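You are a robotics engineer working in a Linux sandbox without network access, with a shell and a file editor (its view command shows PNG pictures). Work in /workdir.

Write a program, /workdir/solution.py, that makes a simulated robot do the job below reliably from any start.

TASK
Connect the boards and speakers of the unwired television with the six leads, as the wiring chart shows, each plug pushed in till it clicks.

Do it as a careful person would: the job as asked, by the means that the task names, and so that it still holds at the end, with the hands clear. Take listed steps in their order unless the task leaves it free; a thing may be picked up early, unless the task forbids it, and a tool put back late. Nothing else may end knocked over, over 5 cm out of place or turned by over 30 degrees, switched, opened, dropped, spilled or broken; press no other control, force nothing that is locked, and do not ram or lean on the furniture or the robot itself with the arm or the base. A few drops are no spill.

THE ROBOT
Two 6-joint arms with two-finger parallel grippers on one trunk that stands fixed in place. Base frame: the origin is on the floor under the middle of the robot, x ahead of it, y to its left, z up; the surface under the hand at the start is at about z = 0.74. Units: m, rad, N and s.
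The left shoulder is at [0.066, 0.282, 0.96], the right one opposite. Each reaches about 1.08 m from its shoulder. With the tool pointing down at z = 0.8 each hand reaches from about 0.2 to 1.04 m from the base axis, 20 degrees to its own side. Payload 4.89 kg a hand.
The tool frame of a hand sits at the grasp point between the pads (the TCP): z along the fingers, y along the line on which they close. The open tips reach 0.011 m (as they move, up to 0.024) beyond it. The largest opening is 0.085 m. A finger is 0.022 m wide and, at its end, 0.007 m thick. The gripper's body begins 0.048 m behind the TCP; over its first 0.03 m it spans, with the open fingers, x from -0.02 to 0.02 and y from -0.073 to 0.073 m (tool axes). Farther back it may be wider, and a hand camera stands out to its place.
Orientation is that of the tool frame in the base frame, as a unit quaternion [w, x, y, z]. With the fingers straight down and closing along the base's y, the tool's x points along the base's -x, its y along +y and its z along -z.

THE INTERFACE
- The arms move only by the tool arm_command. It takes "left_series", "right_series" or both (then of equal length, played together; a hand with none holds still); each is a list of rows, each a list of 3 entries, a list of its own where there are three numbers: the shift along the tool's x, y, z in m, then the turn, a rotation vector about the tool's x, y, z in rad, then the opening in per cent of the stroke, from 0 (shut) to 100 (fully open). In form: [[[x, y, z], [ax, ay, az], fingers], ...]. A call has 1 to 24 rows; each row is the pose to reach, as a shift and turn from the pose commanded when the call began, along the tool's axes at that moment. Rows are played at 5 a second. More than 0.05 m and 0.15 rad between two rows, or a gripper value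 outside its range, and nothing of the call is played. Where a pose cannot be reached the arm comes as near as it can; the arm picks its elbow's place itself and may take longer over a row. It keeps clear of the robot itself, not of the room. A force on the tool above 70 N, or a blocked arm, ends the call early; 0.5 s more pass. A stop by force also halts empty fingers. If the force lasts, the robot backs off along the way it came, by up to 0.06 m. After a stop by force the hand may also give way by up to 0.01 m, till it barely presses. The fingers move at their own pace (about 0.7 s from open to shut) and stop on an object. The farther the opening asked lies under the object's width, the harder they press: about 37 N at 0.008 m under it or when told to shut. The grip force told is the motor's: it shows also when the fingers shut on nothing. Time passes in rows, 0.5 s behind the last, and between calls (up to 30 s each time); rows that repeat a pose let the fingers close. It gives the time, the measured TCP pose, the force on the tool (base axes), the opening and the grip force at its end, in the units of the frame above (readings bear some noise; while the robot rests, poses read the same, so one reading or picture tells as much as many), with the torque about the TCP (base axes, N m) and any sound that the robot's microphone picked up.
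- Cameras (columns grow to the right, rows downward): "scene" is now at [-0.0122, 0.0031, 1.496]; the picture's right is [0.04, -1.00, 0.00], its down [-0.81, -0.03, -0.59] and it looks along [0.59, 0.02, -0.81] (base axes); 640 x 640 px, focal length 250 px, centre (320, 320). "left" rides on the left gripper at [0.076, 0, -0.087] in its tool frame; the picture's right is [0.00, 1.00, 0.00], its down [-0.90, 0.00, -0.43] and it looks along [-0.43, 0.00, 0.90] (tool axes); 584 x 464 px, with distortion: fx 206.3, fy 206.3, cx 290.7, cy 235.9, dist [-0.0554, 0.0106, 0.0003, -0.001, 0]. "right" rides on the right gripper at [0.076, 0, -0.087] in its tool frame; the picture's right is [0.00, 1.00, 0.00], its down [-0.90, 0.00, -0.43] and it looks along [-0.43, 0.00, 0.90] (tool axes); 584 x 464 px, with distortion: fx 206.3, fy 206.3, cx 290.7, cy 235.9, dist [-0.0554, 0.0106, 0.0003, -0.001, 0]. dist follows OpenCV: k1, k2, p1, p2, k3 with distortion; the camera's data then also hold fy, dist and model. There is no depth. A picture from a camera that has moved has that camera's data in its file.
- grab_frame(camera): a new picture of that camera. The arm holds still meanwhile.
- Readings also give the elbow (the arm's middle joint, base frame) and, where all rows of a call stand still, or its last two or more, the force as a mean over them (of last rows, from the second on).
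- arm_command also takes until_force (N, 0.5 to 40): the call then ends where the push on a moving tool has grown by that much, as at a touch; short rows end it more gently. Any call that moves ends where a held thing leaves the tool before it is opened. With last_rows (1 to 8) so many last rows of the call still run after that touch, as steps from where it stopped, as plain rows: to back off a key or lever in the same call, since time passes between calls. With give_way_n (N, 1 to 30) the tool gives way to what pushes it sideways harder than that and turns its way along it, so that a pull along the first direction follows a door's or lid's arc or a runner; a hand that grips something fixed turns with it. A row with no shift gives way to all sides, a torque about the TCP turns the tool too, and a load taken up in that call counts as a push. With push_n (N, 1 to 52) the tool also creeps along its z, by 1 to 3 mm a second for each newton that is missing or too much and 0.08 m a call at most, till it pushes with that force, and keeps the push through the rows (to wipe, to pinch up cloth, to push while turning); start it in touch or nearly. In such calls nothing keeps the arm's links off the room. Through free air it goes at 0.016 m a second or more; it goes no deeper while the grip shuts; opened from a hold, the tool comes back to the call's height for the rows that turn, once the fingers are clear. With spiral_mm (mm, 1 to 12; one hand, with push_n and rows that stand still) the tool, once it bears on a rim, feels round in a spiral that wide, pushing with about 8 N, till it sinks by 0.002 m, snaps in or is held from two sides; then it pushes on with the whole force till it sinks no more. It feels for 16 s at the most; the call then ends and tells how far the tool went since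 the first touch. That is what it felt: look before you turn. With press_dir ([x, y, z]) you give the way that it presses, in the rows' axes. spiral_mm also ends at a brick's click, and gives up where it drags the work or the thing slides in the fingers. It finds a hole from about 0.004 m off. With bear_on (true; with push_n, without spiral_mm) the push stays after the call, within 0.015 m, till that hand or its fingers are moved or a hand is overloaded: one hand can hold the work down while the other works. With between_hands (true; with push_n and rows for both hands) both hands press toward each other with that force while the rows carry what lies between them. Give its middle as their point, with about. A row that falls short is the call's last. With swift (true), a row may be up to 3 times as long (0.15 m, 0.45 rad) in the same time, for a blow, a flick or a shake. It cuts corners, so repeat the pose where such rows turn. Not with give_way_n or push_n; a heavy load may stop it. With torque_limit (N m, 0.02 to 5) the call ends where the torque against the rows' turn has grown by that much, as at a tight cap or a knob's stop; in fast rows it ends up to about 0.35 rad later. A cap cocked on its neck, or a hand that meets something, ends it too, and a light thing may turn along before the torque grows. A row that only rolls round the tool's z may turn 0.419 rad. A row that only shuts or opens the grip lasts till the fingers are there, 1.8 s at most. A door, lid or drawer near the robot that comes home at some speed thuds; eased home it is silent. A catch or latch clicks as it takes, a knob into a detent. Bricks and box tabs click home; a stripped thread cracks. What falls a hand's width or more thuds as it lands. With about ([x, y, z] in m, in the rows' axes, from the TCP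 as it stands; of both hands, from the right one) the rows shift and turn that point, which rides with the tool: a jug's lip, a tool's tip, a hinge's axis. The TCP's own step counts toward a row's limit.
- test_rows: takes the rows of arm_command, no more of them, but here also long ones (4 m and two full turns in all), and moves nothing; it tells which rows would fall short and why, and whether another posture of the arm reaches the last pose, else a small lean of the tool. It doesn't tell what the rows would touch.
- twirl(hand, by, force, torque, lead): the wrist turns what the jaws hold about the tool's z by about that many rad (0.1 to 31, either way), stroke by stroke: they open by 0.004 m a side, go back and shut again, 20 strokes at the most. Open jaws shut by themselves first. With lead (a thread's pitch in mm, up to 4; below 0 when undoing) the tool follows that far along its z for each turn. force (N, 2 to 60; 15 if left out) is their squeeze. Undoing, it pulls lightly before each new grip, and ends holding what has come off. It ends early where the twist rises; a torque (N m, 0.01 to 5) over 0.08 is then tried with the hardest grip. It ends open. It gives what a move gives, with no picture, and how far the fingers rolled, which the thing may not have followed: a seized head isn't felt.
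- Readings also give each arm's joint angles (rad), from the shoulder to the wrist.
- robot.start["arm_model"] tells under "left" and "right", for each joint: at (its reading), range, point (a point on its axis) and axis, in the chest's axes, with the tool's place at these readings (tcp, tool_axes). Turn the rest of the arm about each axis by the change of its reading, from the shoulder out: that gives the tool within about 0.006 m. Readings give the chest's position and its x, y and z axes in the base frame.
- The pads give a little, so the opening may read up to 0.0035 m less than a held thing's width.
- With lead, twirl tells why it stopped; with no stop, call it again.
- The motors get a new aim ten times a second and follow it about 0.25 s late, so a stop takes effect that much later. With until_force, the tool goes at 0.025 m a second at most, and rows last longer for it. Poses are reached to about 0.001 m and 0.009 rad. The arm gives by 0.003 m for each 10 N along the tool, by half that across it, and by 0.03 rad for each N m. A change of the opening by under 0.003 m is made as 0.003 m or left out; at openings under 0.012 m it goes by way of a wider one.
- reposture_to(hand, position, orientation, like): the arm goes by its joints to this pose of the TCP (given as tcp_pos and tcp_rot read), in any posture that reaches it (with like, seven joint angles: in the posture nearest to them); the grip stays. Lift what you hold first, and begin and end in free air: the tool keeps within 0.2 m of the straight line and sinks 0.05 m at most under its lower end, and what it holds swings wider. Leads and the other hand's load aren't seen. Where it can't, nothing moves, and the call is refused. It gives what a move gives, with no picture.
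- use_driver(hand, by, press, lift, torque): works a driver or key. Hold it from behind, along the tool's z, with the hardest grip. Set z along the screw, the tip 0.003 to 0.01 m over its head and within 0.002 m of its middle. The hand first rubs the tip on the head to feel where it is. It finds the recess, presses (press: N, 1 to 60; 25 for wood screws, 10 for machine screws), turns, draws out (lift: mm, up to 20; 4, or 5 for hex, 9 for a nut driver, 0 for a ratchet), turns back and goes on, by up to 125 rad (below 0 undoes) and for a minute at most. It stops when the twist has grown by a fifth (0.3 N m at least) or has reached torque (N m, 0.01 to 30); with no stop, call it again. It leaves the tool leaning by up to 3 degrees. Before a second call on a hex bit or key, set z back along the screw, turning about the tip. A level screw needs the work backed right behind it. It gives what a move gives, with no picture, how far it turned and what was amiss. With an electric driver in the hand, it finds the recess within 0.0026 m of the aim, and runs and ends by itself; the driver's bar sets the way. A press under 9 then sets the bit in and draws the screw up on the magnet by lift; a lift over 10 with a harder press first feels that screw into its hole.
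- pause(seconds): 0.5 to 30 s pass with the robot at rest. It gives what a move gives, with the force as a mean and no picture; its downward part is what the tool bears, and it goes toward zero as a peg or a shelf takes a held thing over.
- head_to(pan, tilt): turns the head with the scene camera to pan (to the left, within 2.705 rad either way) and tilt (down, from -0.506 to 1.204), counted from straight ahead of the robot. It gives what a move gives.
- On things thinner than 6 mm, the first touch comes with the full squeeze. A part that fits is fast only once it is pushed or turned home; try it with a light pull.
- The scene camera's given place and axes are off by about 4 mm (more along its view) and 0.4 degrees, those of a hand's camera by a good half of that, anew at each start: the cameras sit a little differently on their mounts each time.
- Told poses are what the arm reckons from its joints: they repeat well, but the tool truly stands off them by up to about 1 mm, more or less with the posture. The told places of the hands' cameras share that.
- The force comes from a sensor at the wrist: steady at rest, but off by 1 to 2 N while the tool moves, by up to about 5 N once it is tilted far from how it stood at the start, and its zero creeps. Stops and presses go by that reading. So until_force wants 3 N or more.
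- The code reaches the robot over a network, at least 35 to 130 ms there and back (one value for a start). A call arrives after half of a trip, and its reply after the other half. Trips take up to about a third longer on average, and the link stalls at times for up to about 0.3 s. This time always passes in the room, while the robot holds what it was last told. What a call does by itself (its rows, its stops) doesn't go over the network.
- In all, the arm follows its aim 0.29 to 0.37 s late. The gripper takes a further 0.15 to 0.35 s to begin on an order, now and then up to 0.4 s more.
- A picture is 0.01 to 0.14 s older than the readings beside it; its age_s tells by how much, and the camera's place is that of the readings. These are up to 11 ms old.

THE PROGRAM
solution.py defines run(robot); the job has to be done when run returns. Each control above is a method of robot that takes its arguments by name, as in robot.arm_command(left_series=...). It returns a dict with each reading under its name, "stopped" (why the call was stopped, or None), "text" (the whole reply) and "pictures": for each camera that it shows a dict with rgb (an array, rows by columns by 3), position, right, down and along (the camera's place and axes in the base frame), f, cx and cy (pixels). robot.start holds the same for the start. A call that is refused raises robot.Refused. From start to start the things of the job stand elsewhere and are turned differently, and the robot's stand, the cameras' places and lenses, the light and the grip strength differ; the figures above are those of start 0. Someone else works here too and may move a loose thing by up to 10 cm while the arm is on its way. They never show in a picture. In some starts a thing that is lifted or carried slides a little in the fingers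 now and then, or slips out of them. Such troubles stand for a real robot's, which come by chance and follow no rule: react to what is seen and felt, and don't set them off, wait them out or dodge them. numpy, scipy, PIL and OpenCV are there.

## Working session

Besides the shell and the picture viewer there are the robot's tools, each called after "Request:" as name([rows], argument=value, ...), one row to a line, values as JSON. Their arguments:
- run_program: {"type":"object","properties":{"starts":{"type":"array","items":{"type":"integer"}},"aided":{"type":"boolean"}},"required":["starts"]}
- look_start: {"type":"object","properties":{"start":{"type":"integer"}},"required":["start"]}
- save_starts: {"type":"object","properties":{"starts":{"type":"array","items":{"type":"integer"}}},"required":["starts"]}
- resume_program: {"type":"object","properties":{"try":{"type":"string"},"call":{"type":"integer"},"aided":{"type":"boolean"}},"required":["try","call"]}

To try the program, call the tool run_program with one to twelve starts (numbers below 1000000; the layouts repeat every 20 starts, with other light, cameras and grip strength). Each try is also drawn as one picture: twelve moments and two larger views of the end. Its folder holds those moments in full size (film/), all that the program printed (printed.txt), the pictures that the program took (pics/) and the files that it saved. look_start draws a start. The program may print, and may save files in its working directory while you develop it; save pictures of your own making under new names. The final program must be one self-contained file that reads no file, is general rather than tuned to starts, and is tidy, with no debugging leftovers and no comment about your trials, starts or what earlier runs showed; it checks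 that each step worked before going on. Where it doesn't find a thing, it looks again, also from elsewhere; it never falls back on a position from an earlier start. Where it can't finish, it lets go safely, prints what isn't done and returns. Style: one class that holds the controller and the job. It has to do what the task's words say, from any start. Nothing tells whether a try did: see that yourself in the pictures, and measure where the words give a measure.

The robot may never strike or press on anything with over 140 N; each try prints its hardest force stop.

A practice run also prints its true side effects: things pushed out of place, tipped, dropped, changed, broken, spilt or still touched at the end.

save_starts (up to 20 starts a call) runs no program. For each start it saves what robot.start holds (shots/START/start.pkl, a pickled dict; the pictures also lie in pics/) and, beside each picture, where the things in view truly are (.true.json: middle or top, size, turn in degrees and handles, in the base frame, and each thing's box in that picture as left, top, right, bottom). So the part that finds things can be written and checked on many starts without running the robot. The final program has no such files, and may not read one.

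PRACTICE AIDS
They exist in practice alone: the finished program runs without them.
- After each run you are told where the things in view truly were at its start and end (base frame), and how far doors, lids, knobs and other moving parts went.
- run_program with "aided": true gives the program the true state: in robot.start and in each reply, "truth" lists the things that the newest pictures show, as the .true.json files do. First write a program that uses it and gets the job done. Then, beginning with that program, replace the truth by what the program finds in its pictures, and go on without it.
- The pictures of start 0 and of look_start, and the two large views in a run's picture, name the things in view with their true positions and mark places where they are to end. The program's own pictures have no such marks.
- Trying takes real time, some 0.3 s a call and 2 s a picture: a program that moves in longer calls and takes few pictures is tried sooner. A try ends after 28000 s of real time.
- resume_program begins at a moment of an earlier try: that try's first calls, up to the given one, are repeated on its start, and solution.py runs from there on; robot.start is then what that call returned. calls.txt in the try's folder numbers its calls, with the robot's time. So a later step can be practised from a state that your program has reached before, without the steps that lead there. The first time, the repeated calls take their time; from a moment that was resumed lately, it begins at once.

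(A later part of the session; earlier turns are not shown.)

```bash
cd /workdir; cat src/d_job.py
```

```text
class Wiring:
    """Controller and job. One hand works at a time; a step that fails raises RuntimeError."""

    def __init__(self, robot):
        self.robot = robot
        self.state = robot.start
        self.hand = HANDS[0]
        self.aim = {hand: self.tool(hand) for hand in HANDS}
        self.opening = dict.fromkeys(HANDS, STROKE)
        self.mount = {}
        self.set = None
        self.set_known = False
        self.held = None
        self.home = set()
        self.likely = {colour: [] for colour in LEADS}

    # Moving

    def tool(self, hand=None):
        """The measured pose of a tool."""
        hand = hand or self.hand
        w, *xyz = self.state[hand + "_tcp_rot"]
        pose = frame(self.state[hand + "_tcp_pos"])
        pose[:3, :3] = Rotation.from_quat([*xyz, w]).as_matrix()
        return pose

    def play(self, poses, **options):
        """Plays tool poses as rows and tells why they were stopped, if they were."""
        hand = self.hand
        for first in range(0, len(poses), 22):
            part = poses[first:first + 22]
            rows = [[step[:3, 3].tolist(), Rotation.from_matrix(step[:3, :3]).as_rotvec().tolist(),
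                     100 * self.opening[hand] / STROKE] for step in np.linalg.inv(self.aim[hand]) @ part]
            self.state = self.robot.arm_command(**{hand + "_series": rows}, **options)
            self.aim[hand] = self.tool() if self.state["stopped"] else part[-1]
            if self.state["stopped"]:
                return self.state["stopped"]
        return None

    def move(self, *goals, step=0.04, eased=False):
        """Goes through free air by way of these tool poses and comes to rest at the last."""
        poses = [self.aim[self.hand]]
        for goal in goals:
            poses += path(self.hand, poses[-1], goal, step, eased)
        stopped = self.play(poses[1:] + poses[-1:] * 2)
        if stopped:
            raise RuntimeError(stopped)
        tool = self.tool()
        self.aim[self.hand] = tool if distance(tool, poses[-1]) > 0.004 else shifted(
            poses[-1], (tool - poses[-1])[:3, 3] / 2)

    def travel(self, goal):
        here = self.aim[self.hand]
        level = max(here[2, 3], goal[2, 3], TRAVEL_Z)
        self.move(at_height(here, level), at_height(goal, level), goal)

    def feel(self, goal, force=3, step=0.4 * MM):
        """Creeps toward a pose and tells whether something was met on the way."""
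        return bool(self.play(path(self.hand, self.aim[self.hand], goal, step), until_force=force))

    def grip(self, opening):
        self.opening[self.hand] = opening
        self.play([self.aim[self.hand]])

    def carrying(self, plug):
        """The tool pose that brings the held plug to this pose."""
        return plug @ np.linalg.inv(self.held)

    def park(self):
        self.travel(at_height(self.aim[self.hand], max(TABLE_Z + 0.25, self.aim[self.hand][2, 3])))
        self.opening[self.hand] = STROKE
        self.travel(frame((0.45, 0.62 if self.hand == "left" else -0.62, TABLE_Z + 0.28), np.pi, roll=np.pi))

    def use(self, hand):
        if hand != self.hand:
            self.park()
            self.hand = hand

    # Seeing

    def picture(self, camera):
        return self.robot.grab_frame(camera=camera)["pictures"][camera]

    def look(self):
        view = make_view(self.picture(self.hand), self.tool() @ self.mount[self.hand])
        blank_gripper(view, self.tool(), self.state[self.hand + "_grip_width"])
        return view

    def look_over(self, point, height=0.18):
        """A view from above a point, or from as near to that as the arm reaches."""
        here, choices = self.aim[self.hand], []
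        for yaw in heading(here) + np.arange(0, 360, 20) * DEG:
            above = frame(point + (0, 0, height), yaw, roll=np.pi) @ frame(-self.mount[self.hand][:3, 3])
            tool = within_reach(self.hand, above)
            if abs(posture(self.hand, tool)[1]) < 2.75:
                choices.append((abs(wrist_turn(self.hand, here, tool)) + 25 * distance(tool, above), tool))
        self.travel(min(choices, key=lambda choice: choice[0])[1])
        return self.look()

    def calibrate(self):
        """Parks the hand and finds its camera's place from two pictures of the open fingers."""
        picture = self.robot.start["pictures"][self.hand]
        told = np.linalg.inv(self.aim[self.hand]) @ make_view(picture).pose
        told[:3, :3] = Rotation.from_matrix(told[:3, :3]).as_matrix()
        self.park()
        views = [make_view(shot, told) for shot in (picture, self.picture(self.hand))]
        pose = fit(views, finger_model(), np.eye(4), (1.8, 1.8, 1.8, 0, 0, 0), 2.5 * MM, count=600)[1]
        score, pose = fit(views, finger_model(), pose, (0.5, 0.5, 0.5, 0, 0, 0), 1 * MM, count=1000)
        note("mount", score, pose[:3, 3] / MM)
        self.mount[self.hand] = np.linalg.inv(pose) @ told

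    def find_set(self):
        """Finds the television roughly with the head and then exactly with the hand's camera."""
        model, turns = set_model(), [frame(yaw=yaw * DEG) for yaw in range(-24, 25, 4)]
        for pan, tilt in ((0.12, 0.8), (0.4, 0.7), (-0.2, 0.9)):
            self.park()
            self.robot.head_to(pan=pan, tilt=tilt)
            view = make_view(self.picture("scene"))
            for rough, pose in scan(view, model, np.array([0.72, 0.1, TABLE_Z]), 0.35, turns, 16 * MM, 2, count=400):
                views = [self.look_over(apply(pose, (-0.01, y, 0)), 0.3) for y in (-0.07, 0.07)]
                pose = fit(views, model, pose, (10, 10, 0, 0, 0, 3), 10 * MM, count=600)[1]
                score, pose = fit(views, model, pose, (2, 2, 0, 0, 0, 0.7), 4 * MM, count=900)
                sockets = [max(fit([view], socket_model(name), pose @ socket_frame(name), (1.5, 1.5, 0, 0, 0, 0),
                                   2.5 * MM, count=100, rounds=5)[0] for view in views) for name in SOCKETS]
                note("set", rough, score, pose, np.array(sockets))
                if np.sum(np.array(sockets) > 0.2) >= 6:
                    self.set, self.set_known = pose, True
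                    return
        raise RuntimeError("the television was not found")

    def spot(self, x, y):
        """Where the middle of a plug would lie at this place (mm) in the set's frame."""
        return apply(self.set, np.array([x, y, ground(x, y) + 4.5]) * MM)

    def place(self, point):
        return apply(np.linalg.inv(self.set), point)[:2] / MM

    def socket(self, name):
        return self.set @ socket_frame(name)

    def plug_near(self, colour, x, y):
        """Looks for a loose plug of this colour around a place; gives its pose and the views of it."""
        middle = self.spot(x, y)
        if posture(self.hand, frame(middle + (0, 0, 0.03), roll=np.pi))[2] < -0.06:
            self.use(max(HANDS, key=lambda hand: posture(hand, frame(middle, roll=np.pi))[2]))
        first, model = self.look_over(middle), plug_model(colour)
        turns = [frame(yaw=yaw * DEG) for yaw in range(0, 360, 12)]
        found = [fit([first], model, pose, (1, 1, 0, 0, 0, 6), 2.2 * MM)
                 for dx in (-35, 35) for dy in (-35, 35)
                 for _, pose in scan(first, model, at_height(frame(self.spot(x + dx, y + dy)), middle[2])[:3, 3],
                                     0.038, turns, 2.5 * MM, 3)]
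        found = sorted((entry for entry in found if all(
            distance(offset(entry[1], -6), offset(self.socket(name), -4)) > 0.012 for name in self.home)), key=lambda entry: -entry[0])
        note("candidates", colour, [first], found[:4])
        for score, pose in found[:2]:
            if score < 0.14:
                break
            aside = self.tool()[:3, 1] * 0.04
            aside *= 1 if aside @ (pose - first.pose)[:3, 3] > 0 else -1
            views = [first, self.look_over(pose[:3, 3] + aside, 0.17)]
            ray = (first.pose - pose)[:3, 3]
            rise = self.spot(*self.place(pose[:3, 3]))[2] - pose[2, 3]
            pose = max((fit(views, model, shifted(pose, ray * (rise + up * MM) / ray[2]), (1, 1, 2, 0, 0, 4), 2.5 * MM,
                            count=120, rounds=5) for up in (-14, -7, 0, 7, 14, 21)), key=lambda entry: entry[0])[1]
            score, pose = fit_plug(views, colour, pose)
            note("plug", colour, views, [(score, pose)])
            if score > 0.22:
                return pose, views
        return None

    def find_plug(self, colour):
        """Searches for a loose plug, first where it is likely to be and then all round."""
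        lead = LEADS[colour]
        anchors = [SOCKETS[name] for name in lead.sockets if name in self.home]
        places = self.likely[colour] + ([] if anchors else [(-lead.length / 2 - 15, lead.beside)])
        around = [(x, y) for x in range(-360, 121, 120) for y in range(-600, 601, 120)
                  if all(np.hypot(x - ax, y - ay) < lead.length + 80 for ax, ay, _ in anchors)]
        for x, y in places + sorted(around, key=lambda place: np.hypot(*np.subtract(place, places[0]))):
            found = self.plug_near(colour, x, y)
            if found:
                self.likely[colour] = [tuple(self.place(found[0][:3, 3]))]
                return found
        raise RuntimeError(f"no loose {colour} plug was found")

    # Handling

    def choose_grasp(self, colour, plug, goal, turn=None):
        """The handiest hand and grasp that reach both poses of the plug, with this turn between them."""
        choices = []
        for hand in HANDS:
            for side in (1, -1):
                for lean in side * np.arange(-15, 46, 5):
                    hold = grasp(LEADS[colour].width, side, lean * DEG)
                    tools = [plug @ hold, goal @ hold]
                    postures = [posture(hand, shifted(tool, (0, 0, 0.02))) for tool in tools]
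                    if all(abs(roll) < 2.96 and spare > 0.002 for _, roll, spare in postures) and (
                            turn is None or abs(wrist_turn(hand, *tools) - turn) < np.pi):
                        stretch = max(0, 0.02 - min(spare for *_, spare in postures))
                        choices.append((abs(lean) + 4 * (side < 0) + 6 * (hand != self.hand) + 600 * stretch,
                                        hand, hold, side, lean))
        note("grasp", min(choices, key=lambda choice: choice[0])[1::2] + min(choices, key=lambda choice: choice[0])[4:] if choices else None)
        return min(choices, key=lambda choice: choice[0])[1:3] if choices else None

    def take(self, colour, plug, views, hand, hold):
        """Grips a loose plug by its sides."""
        width, model = LEADS[colour].width * MM, plug_model(colour)
        self.use(hand)
        self.opening[hand] = wide = width + 0.009
        self.travel(shifted(plug @ hold, (0, 0, 0.024)))
        view = self.look()
        score = fit([view], model, plug, (1.5, 1.5, 0, 0, 0, 3), 2.2 * MM)[0]
        note("before grip", colour, [view], [(score, plug)])
        if score < 0.15:
            raise RuntimeError(f"the {colour} plug is no longer there")
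        score, plug = fit_plug(views + [view], colour, plug)
        note("plug", colour, views + [view], [(score, plug)])
        tool, growth = plug @ hold, fingertip(width) - fingertip(wide)
        self.move(offset(tool, z=-18), step=0.02)
        self.feel(offset(tool, z=-3), force=4, step=2 * MM)
        if self.feel(shifted(tool, (0, 0, -growth - 2 * MM))):
            rise = self.tool()[2, 3] + growth * abs(tool[2, 2]) + 0.5 * MM - tool[2, 3]
            note("touch", rise / MM)
            if rise > 3.5 * MM:
                raise RuntimeError(f"something is in the fingers' way at the {colour} plug")
            tool = shifted(tool, (0, 0, rise))
        self.move(tool, step=0.003)
        self.grip(0)
        self.held = np.linalg.inv(hold)
        self.check_grip(colour)
        self.move(shifted(tool, (0, 0, 0.03)), step=0.008)
        self.check_grip(colour)

    def check_grip(self, colour):
        width = self.state[self.hand + "_grip_width"] / MM
        note("width", width)
        if abs(width - LEADS[colour].width) > 1.3:
            raise RuntimeError(f"the fingers do not hold the {colour} plug")

    def lay_lead(self, colour, rest, end):
        """Lifts the whole lead, sets the hanging plug down at `rest` and draws the held one to `end`."""
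        length = (LEADS[colour].length + 20) * MM
        plug = self.tool() @ self.held
        plug = frame(plug[:3, 3], angles(plug)[0])
        high = TABLE_Z + 0.075 + length
        drop = np.sqrt(length ** 2 - HANG ** 2) * 0.95
        self.move(*(self.carrying(plug @ frame((share * (HANG - length), 0, up * drop - 0.03)))
                    for share, up in ((0.1, 0.45), (0.45, 0.8), (1, 1))), step=0.02)
        self.move(at_height(self.aim[self.hand], high + 0.02), step=0.02)
        note("hang", colour)
        way = (end[:3, 3] - rest)[:2]
        foot = frame(rest, np.arctan2(way[1], way[0]))
        self.move(self.carrying(at_height(foot @ frame((HANG, 0, 0)), high)), step=0.035, eased=True)
        self.check_grip(colour)
        note("hang", colour)
        reach = np.linalg.norm(way)
        arc = [foot @ frame((HANG + (reach - HANG) * ahead, 0, drop * up))
               for ahead, up in ((0, 1), (0.3, 0.87), (0.6, 0.66), (0.85, 0.42))]
        for a in arc:
            self.move(self.carrying(a), step=0.012)
            note("lay", colour)
        self.move(self.carrying(end), step=0.012)
        note("lay", colour)

    def sighting_pose(self, name, other_end):
        """Where to hold a plug so that the camera sees its socket past the fingers."""
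        socket = self.socket(name)
        if self.held[0, 0] > 0:
            return offset(socket, -14, 0, 28)
        side = np.sign(apply(np.linalg.inv(socket), other_end)[1])
        return offset(socket, 8, side * (self.state[self.hand + "_grip_width"] / MM + 10), 35)

    def sight_socket(self, colour, name):
        """Measures the held plug and the socket; gives the socket and the line of sight to it."""
        self.check_grip(colour)
        view, model = self.look(), plug_model(colour)
        own = [SimpleNamespace(**{**vars(view), "pose": self.mount[self.hand]})]
        held = fit(own, model, self.held, (2, 0.5, 0, 0, 0, 0), 2.2 * MM)[1]
        score, held = fit(own, model, held, (0.5, 0.3, 0, 0, 0, 0), 1.5 * MM)
        note("held", colour, own, [(score, held)], np.linalg.inv(self.held) @ held)
        self.held = held
        socket = fit([view], socket_model(name), self.socket(name), (2.5, 2.5, 0, 0, 0, 0), 2.5 * MM)[1]
        score, socket = fit([view], socket_model(name), socket, (0.6, 0.6, 0, 0, 0, 0), 1.5 * MM)
        note("socket", name, [view], [(score, socket)], np.linalg.inv(self.socket(name)) @ socket)
        if score < 0.22:
            self.set_known = False
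            raise RuntimeError(f"the {name} socket is not where it was")
        self.set = shifted(self.set, (socket - self.socket(name))[:3, 3])
        return socket

    def plug_in(self, colour, name):
        """Lines the held plug up, taking its height from a touch on the socket's roof, and pushes it home."""
        socket = self.sight_socket(colour, name)
        self.move(self.carrying(offset(socket, -2.8, 0, 20)), self.carrying(offset(socket, -2.8, 0, 10)), step=0.008)
        if not self.feel(self.carrying(offset(socket, -2.8, 0, 3.5))):
            raise RuntimeError(f"the {colour} plug missed the roof of the {name} socket")
        note("roof", np.linalg.inv(socket) @ self.tool() @ self.held)
        socket = at_height(socket, (self.tool() @ self.held)[2, 3] - NOSE_ON_ROOF)
        self.move(*(self.carrying(offset(socket, x, 0, z)) for x, z in ((-3, 9.5), (-12, 9.5), (-12, 0), (-9, 0))), step=0.004)
        note("front", np.linalg.inv(socket) @ self.tool() @ self.held)
        for back, beyond, step in ((0, 4.5, 5), (0, 3, 5), (9, 7, 20), (9, 9, 20)):
            depth = (np.linalg.inv(socket) @ self.tool() @ self.held)[0, 3] / MM
            goal = offset(socket, beyond if depth < -6 else max(depth + 3, 4.5) + beyond)
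            if back:
                self.play([self.carrying(offset(socket, depth - 3))] * 2)
            self.play(path(self.hand, self.aim[self.hand], self.carrying(goal), step * MM))
            depth = (np.linalg.inv(socket) @ self.tool() @ self.held)[0, 3] / MM
            note("push", beyond, (np.linalg.inv(socket) @ self.tool() @ self.held)[:3, 3] / MM, -np.array(self.state[self.hand + "_force"]) @ socket[:3, :3], "snap" in self.state["text"])
            if "snap" in self.state["text"]:
                break
        clicked = "snap" in self.state["text"]
        self.play([self.carrying(offset(socket, depth))] * 2)
        if clicked:
            self.home.add(name)
            self.release(colour)
        else:
            self.move(self.carrying(offset(socket, depth - 10)), step=2 * MM)

    def release(self, colour):
        self.grip((LEADS[colour].width + 7) * MM)
        self.held = None
        self.move(offset(self.aim[self.hand], z=-15), at_height(offset(self.aim[self.hand], z=-15), TRAVEL_Z), step=0.012)

    def put_down(self, colour):
        """Lowers the held plug till it rests on something and lets go."""
        point = (self.tool() @ self.held)[:3, 3]
        self.likely[colour] = [tuple(self.place(point))] + self.likely[colour]
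        self.feel(shifted(self.aim[self.hand], (0, 0, self.spot(*self.place(point))[2] - point[2])), step=2 * MM)
        self.release(colour)

    # The job

    def next_plug(self, colour):
        """Fetches a loose plug of this lead and plugs it in, or at least brings it within reach."""
        lead = LEADS[colour]
        free = [name for name in lead.sockets if name not in self.home]
        plug, views = self.find_plug(colour)
        socket = self.socket(free[0])
        turn = None
        if len(free) == 1:
            turn = wrap(angles(socket)[0] - angles(plug)[0] - lead.swing * np.pi / 2) + lead.swing * np.pi / 2
        choice = self.choose_grasp(colour, plug, socket, turn)
        if choice is None:
            raise RuntimeError(f"the {colour} plug is out of reach")
        self.take(colour, plug, views, *choice)
        if len(free) == 2:
            self.likely[colour] = [lead.rest]
            end = self.sighting_pose(free[0], self.spot(*lead.rest))
            self.lay_lead(colour, self.spot(*lead.rest), end)
        else:
            end = self.sighting_pose(free[0], self.socket(*set(lead.sockets) - set(free))[:3, 3])
            self.move(shifted(self.carrying(end), (0, 0, 0.015)), step=0.012)
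        for _ in range(3):
            self.move(at_height(self.aim[self.hand], self.carrying(end)[2, 3]), self.carrying(end), step=0.012)
            self.plug_in(colour, free[0])
            if free[0] in self.home:
                return
        raise RuntimeError(f"the {colour} plug would not go into the {free[0]} socket")

    def connect(self, colour):
        for _ in range(TRIES):
            if self.home.issuperset(LEADS[colour].sockets):
                return
            try:
                if not self.set_known:
                    self.find_set()
                self.next_plug(colour)
            except (RuntimeError, self.robot.Refused) as trouble:
                print("Trouble:", trouble)
                if self.held is not None:
                    self.put_down(colour)

    def run(self):
        for self.hand in reversed(HANDS):
            self.calibrate()
        for colour in LEADS:
            self.connect(colour)
        self.park()
        print("Not plugged:", sorted(set(SOCKETS) - self.home))


HANG = 0.085
NOSE_ON_ROOF = 7.3 * MM
TRIES = 3


def run(robot):
    Wiring(robot).run()
```

```bash
cd /workdir; cat src/b_vision.py; cat src/z_dev.py
```

```text
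def frame(xyz=(0, 0, 0), yaw=0.0, pitch=0.0, roll=0.0):
    pose = np.eye(4)
    pose[:3, :3] = Rotation.from_euler("ZYX", [yaw, pitch, roll]).as_matrix()
    pose[:3, 3] = xyz
    return pose


def angles(pose):
    """Yaw, pitch and roll of a pose."""
    return (np.arctan2(pose[1, 0], pose[0, 0]), -np.arcsin(np.clip(pose[2, 0], -1, 1)),
            np.arctan2(pose[2, 1], pose[2, 2]))


def shifted(pose, shift):
    moved = pose.copy()
    moved[:3, 3] += shift
    return moved


def apply(pose, points):
    return np.asarray(points) @ pose[:3, :3].T + pose[:3, 3]


def wrap(angle):
    return (angle + np.pi) % (2 * np.pi) - np.pi


def distance(a, b):
    return np.linalg.norm(a[:3, 3] - b[:3, 3])


# A model is a list of boxes: (colour, x from, x to, y from, y to, z from, z to), in mm.

def plug_model(colour):
    half = LEADS[colour].width / 2
    return [("plastic", -14, 0, -half, half, -4.5, 4.5),
            ("plastic", 0, 5.8, 2 - half, half - 2, -2.7, 2.7),
            (colour, -13.6, -10.7, -half - 0.1, half + 0.1, -4.6, 4.6),
            ("crimps", -7.8, -2.3, 3.9 - half, half - 3.9, 4.4, 4.55),
            (colour, -24, -14, -0.9 - half / 12, 0.9 + half / 12, -1.4, 1.4)]


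def socket_model(name):
    half = next(lead.width for lead in LEADS.values() if name in lead.sockets) / 2 + 0.1
    return [("socket", 0, 8.4, -half, half, 3.2, 4.7), ("slot", 0, 6.4, -1.3, 1.3, 4.6, 4.75)]


def socket_frame(name):
    x, y, heading = SOCKETS[name]
    return frame(np.array([x, y, SOCKET_AXIS]) * MM, heading * DEG)


def set_model():
    boxes = [("steel", -140, 143, -240, 240, 20, CHASSIS), ("board", -81, 109, -230, -75, 31.4, BOARD),
             ("paper board", -11, 89, 125, 230, 31.4, BOARD), ("pale board", -76, -40, 190, 232, 31.4, BOARD),
             ("board", -139, -114, -8, 48, 31.4, BOARD), ("black", -136, -111, 92, 178, CHASSIS, 45),
             ("black", -136, -111, -178, -92, CHASSIS, 45), ("black", -111, -98, 124, 146, CHASSIS, BOARD),
             ("black", -131, -109, -92, -75, CHASSIS, BOARD), ("black", 121, 143, -150, 150, CHASSIS, 25),
             ("black", 117, 128, 21, 59, CHASSIS, BOARD), ("black", 20, 46, -178, -152, BOARD, 43)]
    for name in SOCKETS:
        for colour, *span in socket_model(name):
            ends = apply(socket_frame(name), np.reshape(span, (3, 2)).T * MM) / MM
            boxes.append((colour, *np.sort(ends, axis=0).T.ravel()))
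    return boxes


def ground(x, y):
    """Height (mm) of the surface at a place (mm) in the set's frame."""
    tops = [box[6] for box in set_model() if box[1] <= x <= box[2] and box[3] <= y <= box[4]]
    return max(tops, default=MAT if abs(x) < 175 else 0)


def finger_model():
    """The wide open fingers in the tool's frame."""
    boxes = []
    for side in (-1, 1):
        boxes += [("pad", -10.6, 10.8, *sorted((side * 42.7, side * 44.3)), -24.8, 9.8),
                  ("finger", -10.8, 11, *sorted((side * 44.3, side * 49.6)), -25, 10),
                  ("pad", -9, 8, *sorted((side * 46, side * 56)), -50, -2)]
    return boxes


def tones(rgb):
    """Log colours with the hue stressed against the brightness."""
    log = np.log(np.float32(rgb) + 10)
    return log + HUE_GAIN * (log - log.mean(-1, keepdims=True))


def edge_pairs(model, eye, gap, count):
    """Pairs of points, `gap` apart as seen from `eye`, with the colour step expected between them."""
    rng = np.random.default_rng(0)
    spans = np.array([box[1:] for box in model], float).reshape(-1, 3, 2) * MM
    names = [box[0] for box in model]
    tries = count * 30
    picked = spans[rng.integers(len(model), size=tries)]
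    middles = rng.uniform(picked[..., 0] - gap, picked[..., 1] + gap)
    across = np.cross(middles - eye, rng.normal(size=(tries, 3)))
    across *= gap / 2 / np.linalg.norm(across, axis=1, keepdims=True)
    rays = np.stack([middles + across, middles - across]) - eye
    crossings = (spans - eye[:, None]) / rays[:, :, None, :, None]
    entries = crossings.min(-1)
    depths = np.where(entries.max(-1) < crossings.max(-1).min(-1), entries.max(-1), np.inf)
    hit, box = np.isfinite(depths.min(-1)), depths.argmin(-1)
    face = np.take_along_axis(entries.argmax(-1), box[..., None], -1)[..., 0]
    shade = tones([COLOURS[name] for name in names])[box]
    step = shade[0] - shade[1]
    plain = ~np.isin(names, TEXTURED)[box[0]]
    kinds = [hit[0] & ~hit[1], hit.all(0) & (np.linalg.norm(step, axis=1) > 0.2),
             hit.all(0) & (box[0] == box[1]) & (face[0] == face[1]) & plain]
    edges = np.r_[np.flatnonzero(kinds[0]), np.flatnonzero(kinds[1])[::2]]
    edges, flats = rng.permutation(edges)[:count], np.flatnonzero(kinds[2])[:count // 3]
    keep = np.r_[edges, flats]
    kind = np.argmax(kinds, axis=0)[keep]
    step = np.where(kind[:, None] == 1, step[keep], shade[0, keep] - np.log(110.0))
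    size = np.linalg.norm(step, axis=1)
    return SimpleNamespace(points=eye + rays[:, keep] * depths.min(-1).min(0)[keep, None], kind=kind,
                           way=np.float32(step / size[:, None]), size=np.float32(size),
                           weight=np.float32(np.where(kind == 2, -0.6 / max(len(flats), 1), 1 / len(edges))))


def agreement(step, kind, way, size):
    """How well seen colour steps fit an outline (kind 0), a known edge (1) or break a plain face (2)."""
    seen = np.sqrt(np.einsum("...i,...i", step, step))
    along = np.einsum("...i,...i", step, way)
    match = along - 0.6 * np.sqrt(np.maximum(seen ** 2 - along ** 2, 0))
    contrast = seen / (seen + 0.25)
    value = np.where(kind == 1, match / (np.abs(match) + 0.35 * size),
                     np.where((kind == 0) & (along < 0), 0.5 * contrast, contrast))
    return np.nan_to_num(value)


def pixels(view, local):
    """Pixel columns and rows of points given in the camera's frame."""
    depth = np.maximum(local[..., 2], 0.005)
    x, y = local[..., 0] / depth, local[..., 1] / depth
    k1, k2, p1, p2, k3 = view.dist
    r2 = np.minimum(x * x + y * y, 4)
    radial = 1 + r2 * (k1 + r2 * (k2 + r2 * k3))
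    return (np.float32(view.cx + view.fx * (x * radial + 2 * p1 * x * y + p2 * (r2 + 2 * x * x))),
            np.float32(view.cy + view.fy * (y * radial + p1 * (r2 + 2 * y * y) + 2 * p2 * x * y)))


def shades(view, local):
    """Log colours at a table of points in the camera's frame; NaN where nothing can be seen."""
    return cv2.remap(view.log, *pixels(view, local), cv2.INTER_LINEAR, borderValue=(np.nan,) * 3)


def make_view(picture, pose=None):
    """A picture with its camera's pose: the told one, unless a better one is given."""
    if pose is None:
        pose = np.eye(4)
        pose[:3] = np.column_stack([picture["right"], picture["down"], picture["along"], picture["position"]])
    smooth = cv2.GaussianBlur(np.float32(picture["rgb"]), (0, 0), 0.5)
    return SimpleNamespace(pose=pose, log=tones(smooth), fx=picture["f"],
                           fy=picture.get("fy", picture["f"]), cx=picture["cx"], cy=picture["cy"],
                           dist=[float(k) for k in picture.get("dist", [0] * 5)])


def blank_gripper(view, tool, opening):
    """Marks the pixels that the hand's own fingers and body cover."""
    half, tip = opening / 2 / MM, fingertip(opening) / MM
    mask = np.zeros(view.log.shape[:2], np.uint8)
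    parts = [[(11, half, half + 7.5, tip), (11, half, half + 7.5, tip - 38)],
             [(9, half + 3, half + 12, tip - 22), (12, half + 1, half + 22, tip - 40)],
             [(14, half + 1, half + 26, tip - 44), (20, 8, 62, -66)],
             [(16, 0, 45, -56), (40, 0, 62, -84)]]
    for side in (-1, 1):
        for part in parts:
            corners = [(x, side * y, z) for wide, *ys, z in part for x in (-wide, wide) for y in ys]
            outline = pixels(view, apply(np.linalg.inv(view.pose) @ tool, np.array(corners) * MM))
            cv2.fillConvexPoly(mask, cv2.convexHull(np.int32(np.round(np.column_stack(outline)))), 1)
    view.log[mask > 0] = np.nan


def fingertip(opening):
    """How far the fingertips reach beyond the TCP at this opening."""
    return np.sqrt(0.05715 ** 2 - (opening / 2 - 0.0049) ** 2) - 0.0327


@lru_cache(maxsize=None)
def distant_pairs(model, way, gap, count):
    return edge_pairs(model, np.array(way) + 0.01, gap, count)


def scan(view, model, middle, reach, turns, gap, keep, count=150):
    """The best poses of a model, turned in each of the given ways, within `reach` of a level place."""
    cell = gap / 2.5
    margin = int(max(abs(v) for box in model for v in box[1:]) * 1.4 * MM / cell) + 5
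    span = 2 * int(reach / cell)
    ticks = (np.arange(span + 2 * margin) - span / 2 - margin) * cell
    image = shades(view, apply(np.linalg.inv(view.pose), middle + np.stack(np.broadcast_arrays(ticks[:, None], ticks, 0), -1)))
    sight = view.pose[:3, 3] - middle
    sight /= np.linalg.norm(sight)
    maps, totals = {}, np.zeros((len(turns), span, span), np.float32)
    for total, turn in zip(totals, turns):
        pairs = distant_pairs(tuple(model), tuple(np.round(5 * sight @ turn[:3, :3])), gap, count)
        points = apply(turn, pairs.points)
        cells = np.round((points - points[..., 2:] * sight / sight[2])[..., :2] / cell).astype(int)
        for (i, j), (m, n), *edge, weight in zip(*cells, pairs.kind, pairs.way, pairs.size, pairs.weight):
            key = (i - m, j - n, edge[0], edge[2] if edge[0] == 1 else 0, edge[1][0] > 0)
            if key not in maps:
                maps[key] = agreement(image - np.roll(image, key[:2], (0, 1)), *edge)
            total += weight * maps[key][margin + i:margin + i + span, margin + j:margin + j + span]
    best = totals.max(0)
    peaks = sorted(map(tuple, np.argwhere(best == cv2.dilate(best, np.ones((7, 7))))), key=lambda peak: -best[peak])
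    return [(float(best[i, j]), shifted(turns[totals[:, i, j].argmax()], middle + [ticks[margin + i], ticks[margin + j], 0]))
            for i, j in peaks[:keep]]


def fit(views, model, start, spread, gap, count=250, rounds=10, pull=0.002):
    """Refines a pose; `spread` holds the doubt along (mm) and about (degrees) its own axes."""
    rng = np.random.default_rng(1)
    spread = np.array(spread) * np.repeat([MM, DEG], 3)
    to_camera = [np.linalg.inv(view.pose) @ start for view in views]
    pairs = [edge_pairs(model, np.linalg.inv(relative)[:3, 3], gap, count) for relative in to_camera]

    def poses_and_scores(samples):
        moves = np.tile(np.eye(4), (len(samples), 1, 1))
        moves[:, :3, :3] = Rotation.from_rotvec(samples[:, 3:] * spread[3:]).as_matrix()
        moves[:, :3, 3] = samples[:, :3] * spread[:3]
        total = 0
        for view, relative, pair in zip(views, to_camera, pairs):
            placed = np.float32(relative @ moves)
            local = np.float32(pair.points.reshape(-1, 3)) @ placed[:, :3, :3].swapaxes(1, 2) + placed[:, None, :3, 3]
            near, far = np.split(shades(view, local), 2, axis=1)
            total = total + agreement(near - far, pair.kind, pair.way, pair.size) @ pair.weight
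        return start @ moves, total / len(views)

    mean, scatter = np.zeros(6), np.diag(1.0 * (spread > 0))
    for _ in range(rounds):
        samples = rng.multivariate_normal(mean, scatter, 40 * np.count_nonzero(spread))
        scores = poses_and_scores(samples)[1] - pull * (samples ** 2).sum(1)
        elite = samples[np.argsort(-scores)[:len(samples) // 8]]
        mean, scatter = elite.mean(0), 0.75 * np.cov(elite.T) + 0.25 * scatter
    poses, scores = poses_and_scores(mean[None])
    return float(scores[0]), poses[0]


def fit_plug(views, colour, start):
    """Score and pose of a plug in several views; it counts as level unless a tilt fits clearly better."""
    model = plug_model(colour)
    pose = fit(views, model, frame(start[:3, 3], angles(start)[0]), (1.2, 1.2, 2.5, 0, 0, 6), 2.2 * MM)[1]
    level = fit(views, model, pose, (0.5, 0.5, 0.8, 0, 0, 2), 1.8 * MM)
    pose = fit(views, model, level[1], (1, 1, 2, 14, 14, 4), 2.2 * MM)[1]
    tilted = fit(views, model, pose, (0.5, 0.5, 1, 6, 6, 2), 1.8 * MM)
    return tilted if tilted[0] > level[0] + 0.025 else level


import pickle, time
_LOG = SimpleNamespace(job=None, n=0, crops=[], t0=time.time(), pics=0)
def _fmt(v):
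    if isinstance(v, np.ndarray) and v.shape == (4, 4):
        return "<%s|%s>" % (" ".join("%.1f" % x for x in v[:3, 3] / MM), " ".join("%.1f" % (a / DEG) for a in angles(v)))
    if isinstance(v, np.ndarray): return "[" + " ".join("%.2f" % x for x in v.ravel()) + "]"
    if isinstance(v, (float, np.floating)): return "%.2f" % v
    if isinstance(v, (list, tuple)): return "(" + " ".join(_fmt(x) for x in v) + ")"
    return str(v)
def _crop(view, model, pose, label, half=32, sc=3):
    u = np.int32(np.ravel(pixels(view, apply(np.linalg.inv(view.pose) @ pose, [[-0.003, 0, 0]])))) - half
    o = cv2.warpAffine(view.rgb, np.float32([[sc, 0, -(u[0] - 0.5) * sc - 0.5], [0, sc, -(u[1] - 0.5) * sc - 0.5]]), (2 * half * sc,) * 2, flags=cv2.INTER_CUBIC)
    for b in model:
        s = np.reshape(b[1:], (3, 2)) * MM
        C = np.array([[s[0, i], s[1, j], s[2, 1]] for i, j in ((0, 0), (0, 1), (1, 1), (1, 0))])
        for p in (np.column_stack(pixels(view, apply(np.linalg.inv(view.pose) @ pose, C))) - u + 0.5) * sc:
            cv2.circle(o, tuple(np.int32(np.clip(p, -999, 999) * 16)), 24, (255, 0, 255), -1, cv2.LINE_AA, 4)
    cv2.putText(o, label, (2, 11), 0, 0.38, (255, 255, 0), 1)
    return o
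def note(tag, *args):
    job = _LOG.job
    if tag in ("hang", "lay"):
        if "truth" not in job.robot.start: return
        A = job.tool() @ job.held; A = frame(A[:3, 3], angles(A)[0]); row = []
        for k in range(7 if tag == "hang" else 1):
            o = job.robot.grab_frame(camera="scene")
            B = [np.array(t["centre"]) for t in o.get("truth", []) if t["name"] == args[0] + " lead plug" and np.linalg.norm(t["centre"] - A[:3, 3]) > 0.05]
            row.append(",".join("%.0f" % x for x in apply(np.linalg.inv(A if tag == "hang" else job.set), B[0]) / MM) if B else "-")
            if tag == "hang" and k == 3: job.robot.pause(seconds=2.0)
        args = [" ".join(row)]
    args = list(args); _LOG.n += 1
    if len(args) > 2 and isinstance(args[1], list) and args[1] and isinstance(args[1][0], SimpleNamespace):
        name, views, found = args[:3]
        model = plug_model(name) if name in LEADS else socket_model(name)
        pickle.dump((tag, name, [dict(vars(v), log=None) for v in views], found, job.set, job.hand, job.mount[job.hand]), open("n%03d.pkl" % _LOG.n, "wb"))
        for s, p in found[:1 if tag != "candidates" else 2]:
            for v in views[-2 if tag == "socket" else -1:]:
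                _LOG.crops.append(_crop(v, model, p, "%d %s %s %.2f" % (_LOG.n, tag[:6], name[-6:], s)))
        ims = _LOG.crops[(len(_LOG.crops) - 1) // 48 * 48:]
        ims = ims + [ims[0] * 0] * (-len(ims) % 8)
        cv2.imwrite("crops%d.png" % ((len(_LOG.crops) - 1) // 48), np.vstack([np.hstack(ims[i:i + 8]) for i in range(0, len(ims), 8)])[:, :, ::-1])
        rel = np.linalg.inv(job.set) if job.set is not None and tag != "held" else np.eye(4)
        args = [name, "p%d" % _LOG.pics, [(s, rel @ p) if len(args) == 3 else s for s, p in found]] + args[3:]
    print(_LOG.n, "c%d t%.0f" % (_LOG.calls[0], job.state["clock"]), job.hand[0].upper(), tag, *map(_fmt, args))
_mv = make_view
def make_view(picture, pose=None):
    v = _mv(picture, pose); v.rgb = picture["rgb"]; return v
_lk = Wiring.look
def _look(self):
    v = _lk(self); v.tool = self.tool(); v.opening = self.state[self.hand + "_grip_width"]; return v
Wiring.look = _look
class _Spy:
    def __init__(s, r): s.r = r; s.start = r.start; s.Refused = r.Refused; _LOG.calls = [0]
    def __getattr__(s, k):
        def f(**kw):
            o = getattr(s.r, k)(**kw); _LOG.calls[0] += 1; _LOG.pics += k == "grab_frame"
            extra = [l for l in o["text"].split("\n") if l.startswith("heard") and "snap" not in l or "short" in l]
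            if o.get("stopped") and "as much as was asked" not in o["stopped"] or extra: print("   !", o.get("stopped"), extra)
            return o
        return f
def run(robot):
    job = _LOG.job = Wiring(_Spy(robot))
    if globals().get("ONLY"):
        for c in list(LEADS):
            if c not in ONLY: LEADS[c].skip = True
        _cn = job.connect
        job.connect = lambda c: _cn(c) if c in ONLY else None
    job.run()
    print("real %.0f s, %d calls, %d pictures" % (time.time() - _LOG.t0, _LOG.calls[0], _LOG.pics))
```

```bash
cd /workdir; cat brief.py; cat nv.py; python3 brief.py runs/010_start5 | cut -c1-220
```

```text
import sys,re
# compact log: one line per step
out=[];line=''
for l in open(sys.argv[1]+'/printed.txt'):
    l=l.rstrip(); m=re.match(r'(\d+) c(\d+) t(\d+) (\w) (\w+) ?(.*)',l)
    if not m:
        out.append(line); line=''; out.append('   '+l[:170].replace('; the commanded pose now lies on the row\'s line, as far along as the tool got','')); continue
    n,c,t,h,tag,r=m.groups()
    if tag=='candidates':
        out.append(line); f=re.findall(r'\((-?[\d.]+) <',r); line='%s c%s %s %s [%s]'%(n,c,h,' '.join(r.split()[:2]),f[0] if f else '')
    elif tag=='plug':
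        f=re.search(r'\(\((-?[\d.]+) <(.*?)\|(.*?)>',r); p=[round(float(x)) for x in f[2].split()+f[3].split()]
        new=' {%s %s}'%(f[1],','.join(map(str,p if p[4] or p[5] else p[:4])))
        line=re.sub(r' \{[^}]*\}(?= [LR][+-])','',line)+new
    elif tag=='grasp': f=r.strip('()').split(); line+=' %s%s%s'%(f[0][0].upper(),'+' if f[1]=='1' else '-',f[2].lstrip('-') if f[1]=='-1' and f[2][0]=='-' else f[2]) if len(f)>2 else ' NOGRASP'
    elif tag=='touch': line+=' tch'+r[:-1]
    elif tag=='width':
        if 'w'+r[:2] not in line: line+=' w'+r[:-1]
    elif tag=='held': f=re.search(r'\((-?[\d.]+)\) <(.*?)\|(.*?)>',r); line+=' held%s(%s,p%s)'%(f[1],f[2].split()[0],f[3].split()[1])
    elif tag=='socket': f=re.search(r'(.*) p\d+ \((-?[\d.]+)\) <(.*?)\|',r); line+=' %s%s(%s)'%(f[1][-6:],f[2],','.join(f[3].split()[:2]))
    elif tag=='roof': line+=' roof'+r.split('|')[0].split()[-1]+' push'
    elif tag=='push': f=re.findall(r'-?[\d.]+',r); line+=' %.0f:%.0f'%(float(f[1]),float(f[4]))+('!' if 'True' in r else '')
    elif tag in('front','before','seated'): pass
    else: out.append(line); line='%s c%s %s %s %s'%(n,c,h,tag,r[:150])
print('\n'.join(l for l in out+[line] if l))
# nv.py cols scale run:n[:i] ... : the views stored with notes
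import sys,pickle,cv2,numpy as np,glob
cols=int(sys.argv[1]); sc=float(sys.argv[2]); ims=[]
for a in sys.argv[3:]:
    f=a.split(':'); d=glob.glob('runs/%s*'%f[0])[0] if '_' not in f[0] else 'runs/'+f[0].replace('_','_start')
    t=pickle.load(open('%s/n%03d.pkl'%(d,int(f[1])),'rb')); im=t[2][int(f[2]) if len(f)>2 else -1]['rgb'][:380,:,::-1]
    im=cv2.resize(np.ascontiguousarray(im),None,fx=sc,fy=sc,interpolation=cv2.INTER_CUBIC); cv2.putText(im,a+' '+t[0],(5,15),0,0.5,(0,255,255),1); ims.append(im)
while len(ims)%cols: ims.append(ims[0]*0)
cv2.imwrite('v/a.png',np.vstack([np.hstack(ims[i:i+cols]) for i in range(0,len(ims),cols)]))
1 c3 R mount 0.40 [0.03 0.58 -3.88]
2 c6 L mount 0.34 [1.05 0.23 1.96]
3 c14 L set 0.09 0.09 <744.1 179.2 740.0|0.2 -0.0 0.0> [0.30 0.24 0.31 0.27 0.31 0.31 0.34 0.45 0.39 0.29 0.25 0.24]
4 c16 L blue p6 [0.35] L+0 {0.33 -138,-453,10,-178} tch1.0 w11.2 w10.8
12 c36 L hang - - - - - - - w10.8
14 c45 L hang - - - - - - -
15 c47 L lay -
16 c49 L lay -
17 c51 L lay -
18 c53 L lay -
19 c55 L lay - w10.8 held0.12(-0.2,p-0.0) peaker0.33(-0.1,-0.6) roof5.9 push -0:14!
26 c66 L blue p29 [0.34] L+0 {0.27 99,-30,26,-73} tch1.2 w10.8 held0.16(1.5,p-0.0) n LEFT0.33(0.9,0.9) roof6.1 push 0:11!
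40 c88 L yellow p33 [0.40] L+0 {0.37 -112,350,9,180} tch2.5 w14.8
48 c108 L hang - - - - - - - w15.2
50 c117 L hang - - - - - - -
51 c119 L lay -
52 c121 L lay -
53 c123 L lay -
54 c125 L lay -
55 c127 L lay - w14.8 held0.18(1.8,p-0.0)  board0.31(2.2,-0.3) roof6.5 push 0:11!
62 c138 L yellow p56 [0.38] L-0 {0.29 -61,-26,27,-93} w14.8 w15.2 held0.05(-1.3,p-0.0) outlet0.23(-3.2,0.3) roof6.5 push 1:8!
75 c161 L green p60 [0.36] L+0 {0.33 -92,411,10,180} tch1.7 w10.8
83 c181 L hang - - - - - - - w10.8
85 c191 L hang - - - - - - -
86 c193 L lay -
87 c195 L lay -
88 c197 L lay -
89 c199 L lay -
90 c201 L lay - w10.8 held0.18(1.3,p-0.0)  RIGHT0.30(-1.1,0.0) roof6.3 push -0:14!
97 c212 L green p83 [0.31] L+0 {0.24 -78,100,24,98} tch2.9 w11.2 w10.8 held0.15(1.4,p-0.0) peaker0.30(-0.0,-0.1) roof6.2 push -0:13!
111 c236 L grey p87 [0.40] L+0 {0.33 -110,-397,10,-179} tch0.4 w18.8
119 c256 L hang - - - - - - - w18.8
121 c265 L hang - - - - - - -
122 c267 L lay -
123 c269 L lay -
124 c271 L lay -
125 c273 L lay -
126 c275 L lay - w18.8 held0.22(1.1,p-0.0)  board0.37(1.1,-0.6) roof6.3 push 0:13!
133 c286 L grey p110 [0.27] L-0 {0.25 104,-15,26,-13} tch1.0 w19.2 held-0.01(0.9,p-0.0) n KEYS0.31(-2.0,0.3) roof5.7 push -1:15 1:16 5:14 10:15 held0.08(-0.6,p-0.0) n KEYS-0.02(-11.5,-1.5)
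   Trouble: the main KEYS socket is not where it was
153 c323 L set 0.01 -0.01 <743.4 164.7 740.0|0.0 -0.0 0.0> [0.23 0.27 0.27 0.28 0.17 0.11 0.10 0.19 0.21 0.10 0.15 0.26]
154 c325 L grey p118 [0.33] L+0 {0.29 -14,-84,42,-107} tch3.6
   Trouble: something is in the fingers' way at the grey plug
160 c334 L white p121 [0.45] L+0 {0.41 -97,-322,10,-178} tch1.2 w26.8
168 c354 L hang -119,1,-131 -119,1,-131 -119,1,-131 -119,1,-131 -119,1,-131 -119,1,-131 -119,1,-131 w27.2
170 c364 L hang -114,3,-134 -114,3,-134 -114,3,-134 -114,3,-134 -114,3,-134 -114,3,-134 -114,3,-134
171 c366 L lay 41,137,64
172 c368 L lay 44,126,52
173 c370 L lay 40,128,47
174 c372 L lay 38,127,44
175 c374 L lay 41,119,38 w26.8 held0.22(0.5,p-0.0)  PANEL0.38(0.6,2.0) roof5.5 push -0:13!
182 c385 L white p144 [0.35] L-0 {0.36 50,115,26,111} tch1.1 w27.2 held0.22(-0.3,p-0.0)  board0.24(-3.2,0.1) roof5.9 push 1:13!
196 c408 L red p148 [0.38] L+0 {0.35 -124,305,11,-180} tch0.6 w22.8
204 c428 L hang - - - - - - - w23.2
206 c437 L hang - - - - - - -
207 c439 L lay -
208 c441 L lay -
209 c443 L lay -
210 c445 L lay -
211 c447 L lay - w23.2 held0.21(1.0,p-0.0) outlet0.36(2.1,-2.7) roof6.1 push -0:9!
218 c458 L red p171 [0.38] L+0 {0.37 65,-116,35,-86} tch2.0 w22.8 held0.22(1.2,p-0.0) SUPPLY0.37(2.4,0.5) roof5.7 push -0:12!
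   Not plugged: ['main KEYS']
   real 1940 s, 481 calls, 174 pictures
```

```bash
cd /workdir; python3 brief.py runs/010_start15 | grep -v "lay -$" | cut -c1-260; grep -n "grey" runs/010_start5/printed.txt | cut -c1-260 | tail -22
```

```text
1 c3 R mount 0.41 [-1.71 0.99 -2.16]
2 c6 L mount 0.30 [1.26 -4.27 -1.50]
3 c15 L set 0.04 0.01 <746.9 79.2 740.0|-0.2 -0.0 0.0> [0.24 0.30 0.32 0.34 0.32 0.29 0.38 0.42 0.40 0.33 0.27 0.28]
4 c17 L blue p6 [0.25] R+0 {0.33 -160,-443,12,-178} tch0.3 w10.8
12 c40 R hang - - - - - - - w10.8
14 c50 R hang - - - - - - -
19 c60 R lay - w10.8 held0.21(-0.0,p-0.0) peaker0.35(2.4,-0.1) roof7.3 push 1:11!
26 c71 R blue p29 [0.17] R+0 {0.29 29,-45,27,-111} tch0.9 w10.8 held0.22(-0.3,p-0.0) n LEFT0.44(0.1,1.8) roof7.0 push 0:10!
40 c96 L yellow p33 [0.39] L+0 {0.39 -116,350,10,-180} tch1.6 w14.8
48 c116 L hang - - - - - - - w15.1
50 c125 L hang - - - - - - -
54 c133 L lay -61,-33,29
55 c135 L lay -61,-29,28 w14.8 held0.21(1.2,p-0.0)  board0.32(0.7,1.4) roof6.6 push 0:10!
62 c146 L yellow p56 [0.36] L-0 {0.26 -59,-27,26,-92} tch1.1 w15.1 held0.09(-1.1,p-0.0) outlet0.24(-2.0,0.1) roof6.3 push 1:9!
76 c169 L green p60 [0.32] L+0 {0.35 -95,412,11,-179} tch0.7 w10.8
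84 c189 L hang -71,-1,-135 -71,-1,-135 -71,-1,-135 -71,-1,-135 -71,-1,-135 -71,-1,-135 -71,-1,-135 w11.2
86 c199 L hang -72,4,-136 -72,4,-136 -72,4,-136 -71,4,-136 -67,1,-137 -67,1,-137 -67,1,-137
87 c201 L lay -77,78,34
88 c203 L lay -77,79,34
89 c205 L lay -77,81,34
90 c207 L lay -79,109,30
91 c209 L lay -78,105,29 w10.8 held0.20(1.3,p-0.0)  RIGHT0.33(-0.0,1.1) roof6.5 push 0:12!
98 c220 L green p83 [0.27] L+0 {0.29 -78,100,26,99} tch0.9 w11.2 held0.16(0.7,p-0.0) peaker0.30(-0.3,-0.2) roof6.4 push 1:11!
112 c244 L grey p87 [0.22] L+0 {0.22 -120,-330,10,-171} tch9.5
   Trouble: something is in the fingers' way at the grey plug
118 c253 L grey p90 [0.36] R+0 {0.37 -130,-386,12,-179} tch0.7 w19.1
126 c276 R hang -94,-1,-171 -94,-1,-171 -94,-1,-171 -94,-1,-171 -94,-1,-171 -94,-1,-171 -94,-1,-171 w18.7
128 c285 R hang -91,-16,-173 -91,-15,-173 -91,-14,-173 -91,-14,-173 -90,-4,-174 -90,-4,-174 -90,-4,-174
129 c287 R lay 96,-16,42
130 c289 R lay 93,-15,34
131 c291 R lay 94,-15,34
132 c293 R lay 112,-20,29
133 c295 R lay 108,-18,29 w18.7 held0.19(0.3,p-0.0)  board0.42(0.9,-0.7) roof6.7 push 0:12!
140 c306 R grey p113 [0.33] {0.22 104,-14,27,-13} {0.16 105,-14,17,-14}
143 c312 R grey p116 [0.23] {0.25 186,27,16,180,16,8} R-30
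   Trouble: the grey plug is no longer there
147 c320 R white p119 [0.49] R+0 {0.49 -118,-326,10,-178} tch1.9 w26.6
155 c341 R hang -125,1,-127 -125,1,-127 -124,1,-127 -124,1,-127 -124,1,-128 -124,1,-128 -124,1,-128 w27.4
157 c351 R hang -120,4,-130 -120,3,-130 -120,3,-130 -120,3,-130 -120,3,-130 -120,3,-130 -120,3,-130
158 c353 R lay 8,119,62
159 c355 R lay 16,115,53
160 c357 R lay 16,118,52
161 c359 R lay 18,120,48
162 c361 R lay 38,117,37 w26.6 held0.23(0.8,p-0.0)  PANEL0.49(-0.7,1.4) roof7.1 push 0:11!
169 c372 R white p142 [0.48] L+0 {0.41 46,115,28,114} tch-0.5 w26.6 w27.4 held0.17(-0.4,p-0.0)  board0.35(-0.7,-0.4) roof6.1 push -0:16!
183 c399 L red p146 [0.36] L+0 {0.37 -128,290,11,180} tch0.8 w22.7
191 c420 L hang -100,-1,-187 -100,-1,-187 -100,-1,-187 -101,-1,-187 -101,-1,-187 -101,-1,-187 -101,-1,-187 w23.0
193 c429 L hang -89,-6,-190 -90,-6,-190 -91,-6,-189 -91,-5,-189 -100,-3,-187 -100,-3,-187 -100,-3,-187
194 c431 L lay 71,-133,62
195 c433 L lay 71,-113,44
196 c435 L lay 71,-128,43
197 c437 L lay 71,-128,39
198 c439 L lay 71,-122,38 w22.7 held0.19(0.5,p-0.0) outlet0.33(0.9,0.4) roof6.0 push -0:11!
205 c450 L red p169 [0.42] L+0 {0.38 70,-118,37,-85} w22.7 held0.21(0.0,p-0.0) SUPPLY0.38(2.1,0.6) roof6.3 push -2:19!
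   Not plugged: ['main KEYS']
   real 1857 s, 473 calls, 172 pictures
111:111 c236 t426 L candidates grey p87 ((0.40 <-110.2 -397.0 12.5|-178.5 -0.0 0.0>) (0.38 <-110.3 -396.9 12.5|-178.8 -0.0 0.0>) (0.29 <-99.6 -340.2 12.5|-171.0 -0.0 0.0>) (0.25 <-99.3 -335.7 12.5|178.2 -0.0 0.0>))
112:112 c238 t432 L plug grey p88 ((0.31 <-110.2 -397.1 11.3|-178.2 -0.0 0.0>))
114:114 c240 t439 L before grip grey p89 ((0.40 <-110.2 -397.1 11.3|-178.2 -0.0 0.0>))
115:115 c240 t439 L plug grey p89 ((0.33 <-110.3 -396.9 10.5|-178.7 -0.0 0.0>))
128:128 c277 t483 L held grey p109 (0.22) <1.1 -0.0 0.0|0.0 -0.0 0.0>
133:133 c286 t501 L candidates grey p110 ((0.27 <103.6 -14.9 27.5|-15.0 -0.0 0.0>) (0.26 <103.7 -14.8 27.5|-14.2 -0.0 0.0>) (0.14 <93.7 -12.4 27.5|163.9 -0.0 0.0>) (0.12 <93.6 -12.4 27.5|164.6 -0.0 0.0>))
134:134 c288 t506 L plug grey p111 ((0.26 <103.7 -14.7 26.2|-12.7 -0.0 0.0>))
136:136 c290 t510 L before grip grey p112 ((0.26 <103.7 -14.7 26.2|-12.7 -0.0 0.0>))
137:137 c290 t510 L plug grey p112 ((0.25 <103.7 -14.6 26.2|-12.9 -0.0 0.0>))
142:142 c299 t531 L held grey p113 (-0.01) <0.9 0.1 0.0|0.0 -0.0 0.0>
151:151 c312 t553 L held grey p114 (0.08) <-0.6 0.1 0.0|0.0 -0.0 0.0>
155:154 c325 t586 L candidates grey p118 ((0.33 <-14.1 -83.8 37.5|-104.0 -0.0 0.0>) (0.32 <-14.0 -83.8 37.5|-105.6 -0.0 0.0>) (0.21 <-11.2 -74.2 37.5|72.5 -0.0 0.0>) (0.14 <-74.0 -51.5 37.5|179.8 -0.0 0.0>))
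156:155 c327 t590 L plug grey p119 ((0.33 <-14.4 -84.0 43.7|-107.3 -0.0 0.0>))
158:157 c329 t596 L before grip grey p120 ((0.33 <-14.4 -84.0 43.7|-107.3 -0.0 0.0>))
159:158 c329 t596 L plug grey p120 ((0.29 <-14.2 -83.8 42.4|-107.0 -0.0 0.0>))
161:Trouble: something is in the fingers' way at the grey plug
```

```bash
cd /workdir; ls runs/010_start5; python3 nv.py 2 1.3 010_5:133 010_5:136 010_5:141 010_5:142
```

```text
calls.txt
crops0.png
crops1.png
film
film.png
n004.pkl
n005.pkl
n007.pkl
n008.pkl
n021.pkl
n022.pkl
n026.pkl
n027.pkl
n029.pkl
n030.pkl
n035.pkl
n036.pkl
n040.pkl
n041.pkl
n043.pkl
n044.pkl
n057.pkl
n058.pkl
n062.pkl
n063.pkl
n065.pkl
n066.pkl
n070.pkl
n071.pkl
n075.pkl
n076.pkl
n078.pkl
n079.pkl
n092.pkl
n093.pkl
n097.pkl
n098.pkl
n100.pkl
n101.pkl
n106.pkl
n107.pkl
n111.pkl
n112.pkl
n114.pkl
n115.pkl
n128.pkl
n129.pkl
n133.pkl
n134.pkl
n136.pkl
n137.pkl
n142.pkl
n143.pkl
n151.pkl
n152.pkl
n154.pkl
n155.pkl
n157.pkl
n158.pkl
n160.pkl
n161.pkl
n163.pkl
n164.pkl
n177.pkl
n178.pkl
n182.pkl
n183.pkl
n185.pkl
n186.pkl
n191.pkl
n192.pkl
n196.pkl
n197.pkl
n199.pkl
n200.pkl
n213.pkl
n214.pkl
n218.pkl
n219.pkl
n221.pkl
n222.pkl
n227.pkl
n228.pkl
pics
printed.txt
solution.pyTraceback (most recent call last):
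  File "/workdir/nv.py", line 6, in <module>
    t=pickle.load(open('%s/n%03d.pkl'%(d,int(f[1])),'rb')); im=t[2][int(f[2]) if len(f)>2 else -1]['rgb'][:380,:,::-1]
                  ~~~~^^^^^^^^^^^^^^^^^^^^^^^^^^^^^^^^^^^
FileNotFoundError: [Errno 2] No such file or directory: 'runs/010_start5/n141.pkl'
```

```bash
cd /workdir; python3 nv.py 2 1.3 010_5:133 010_5:136 010_5:142 010_5:151
```

```text
(no output)
```

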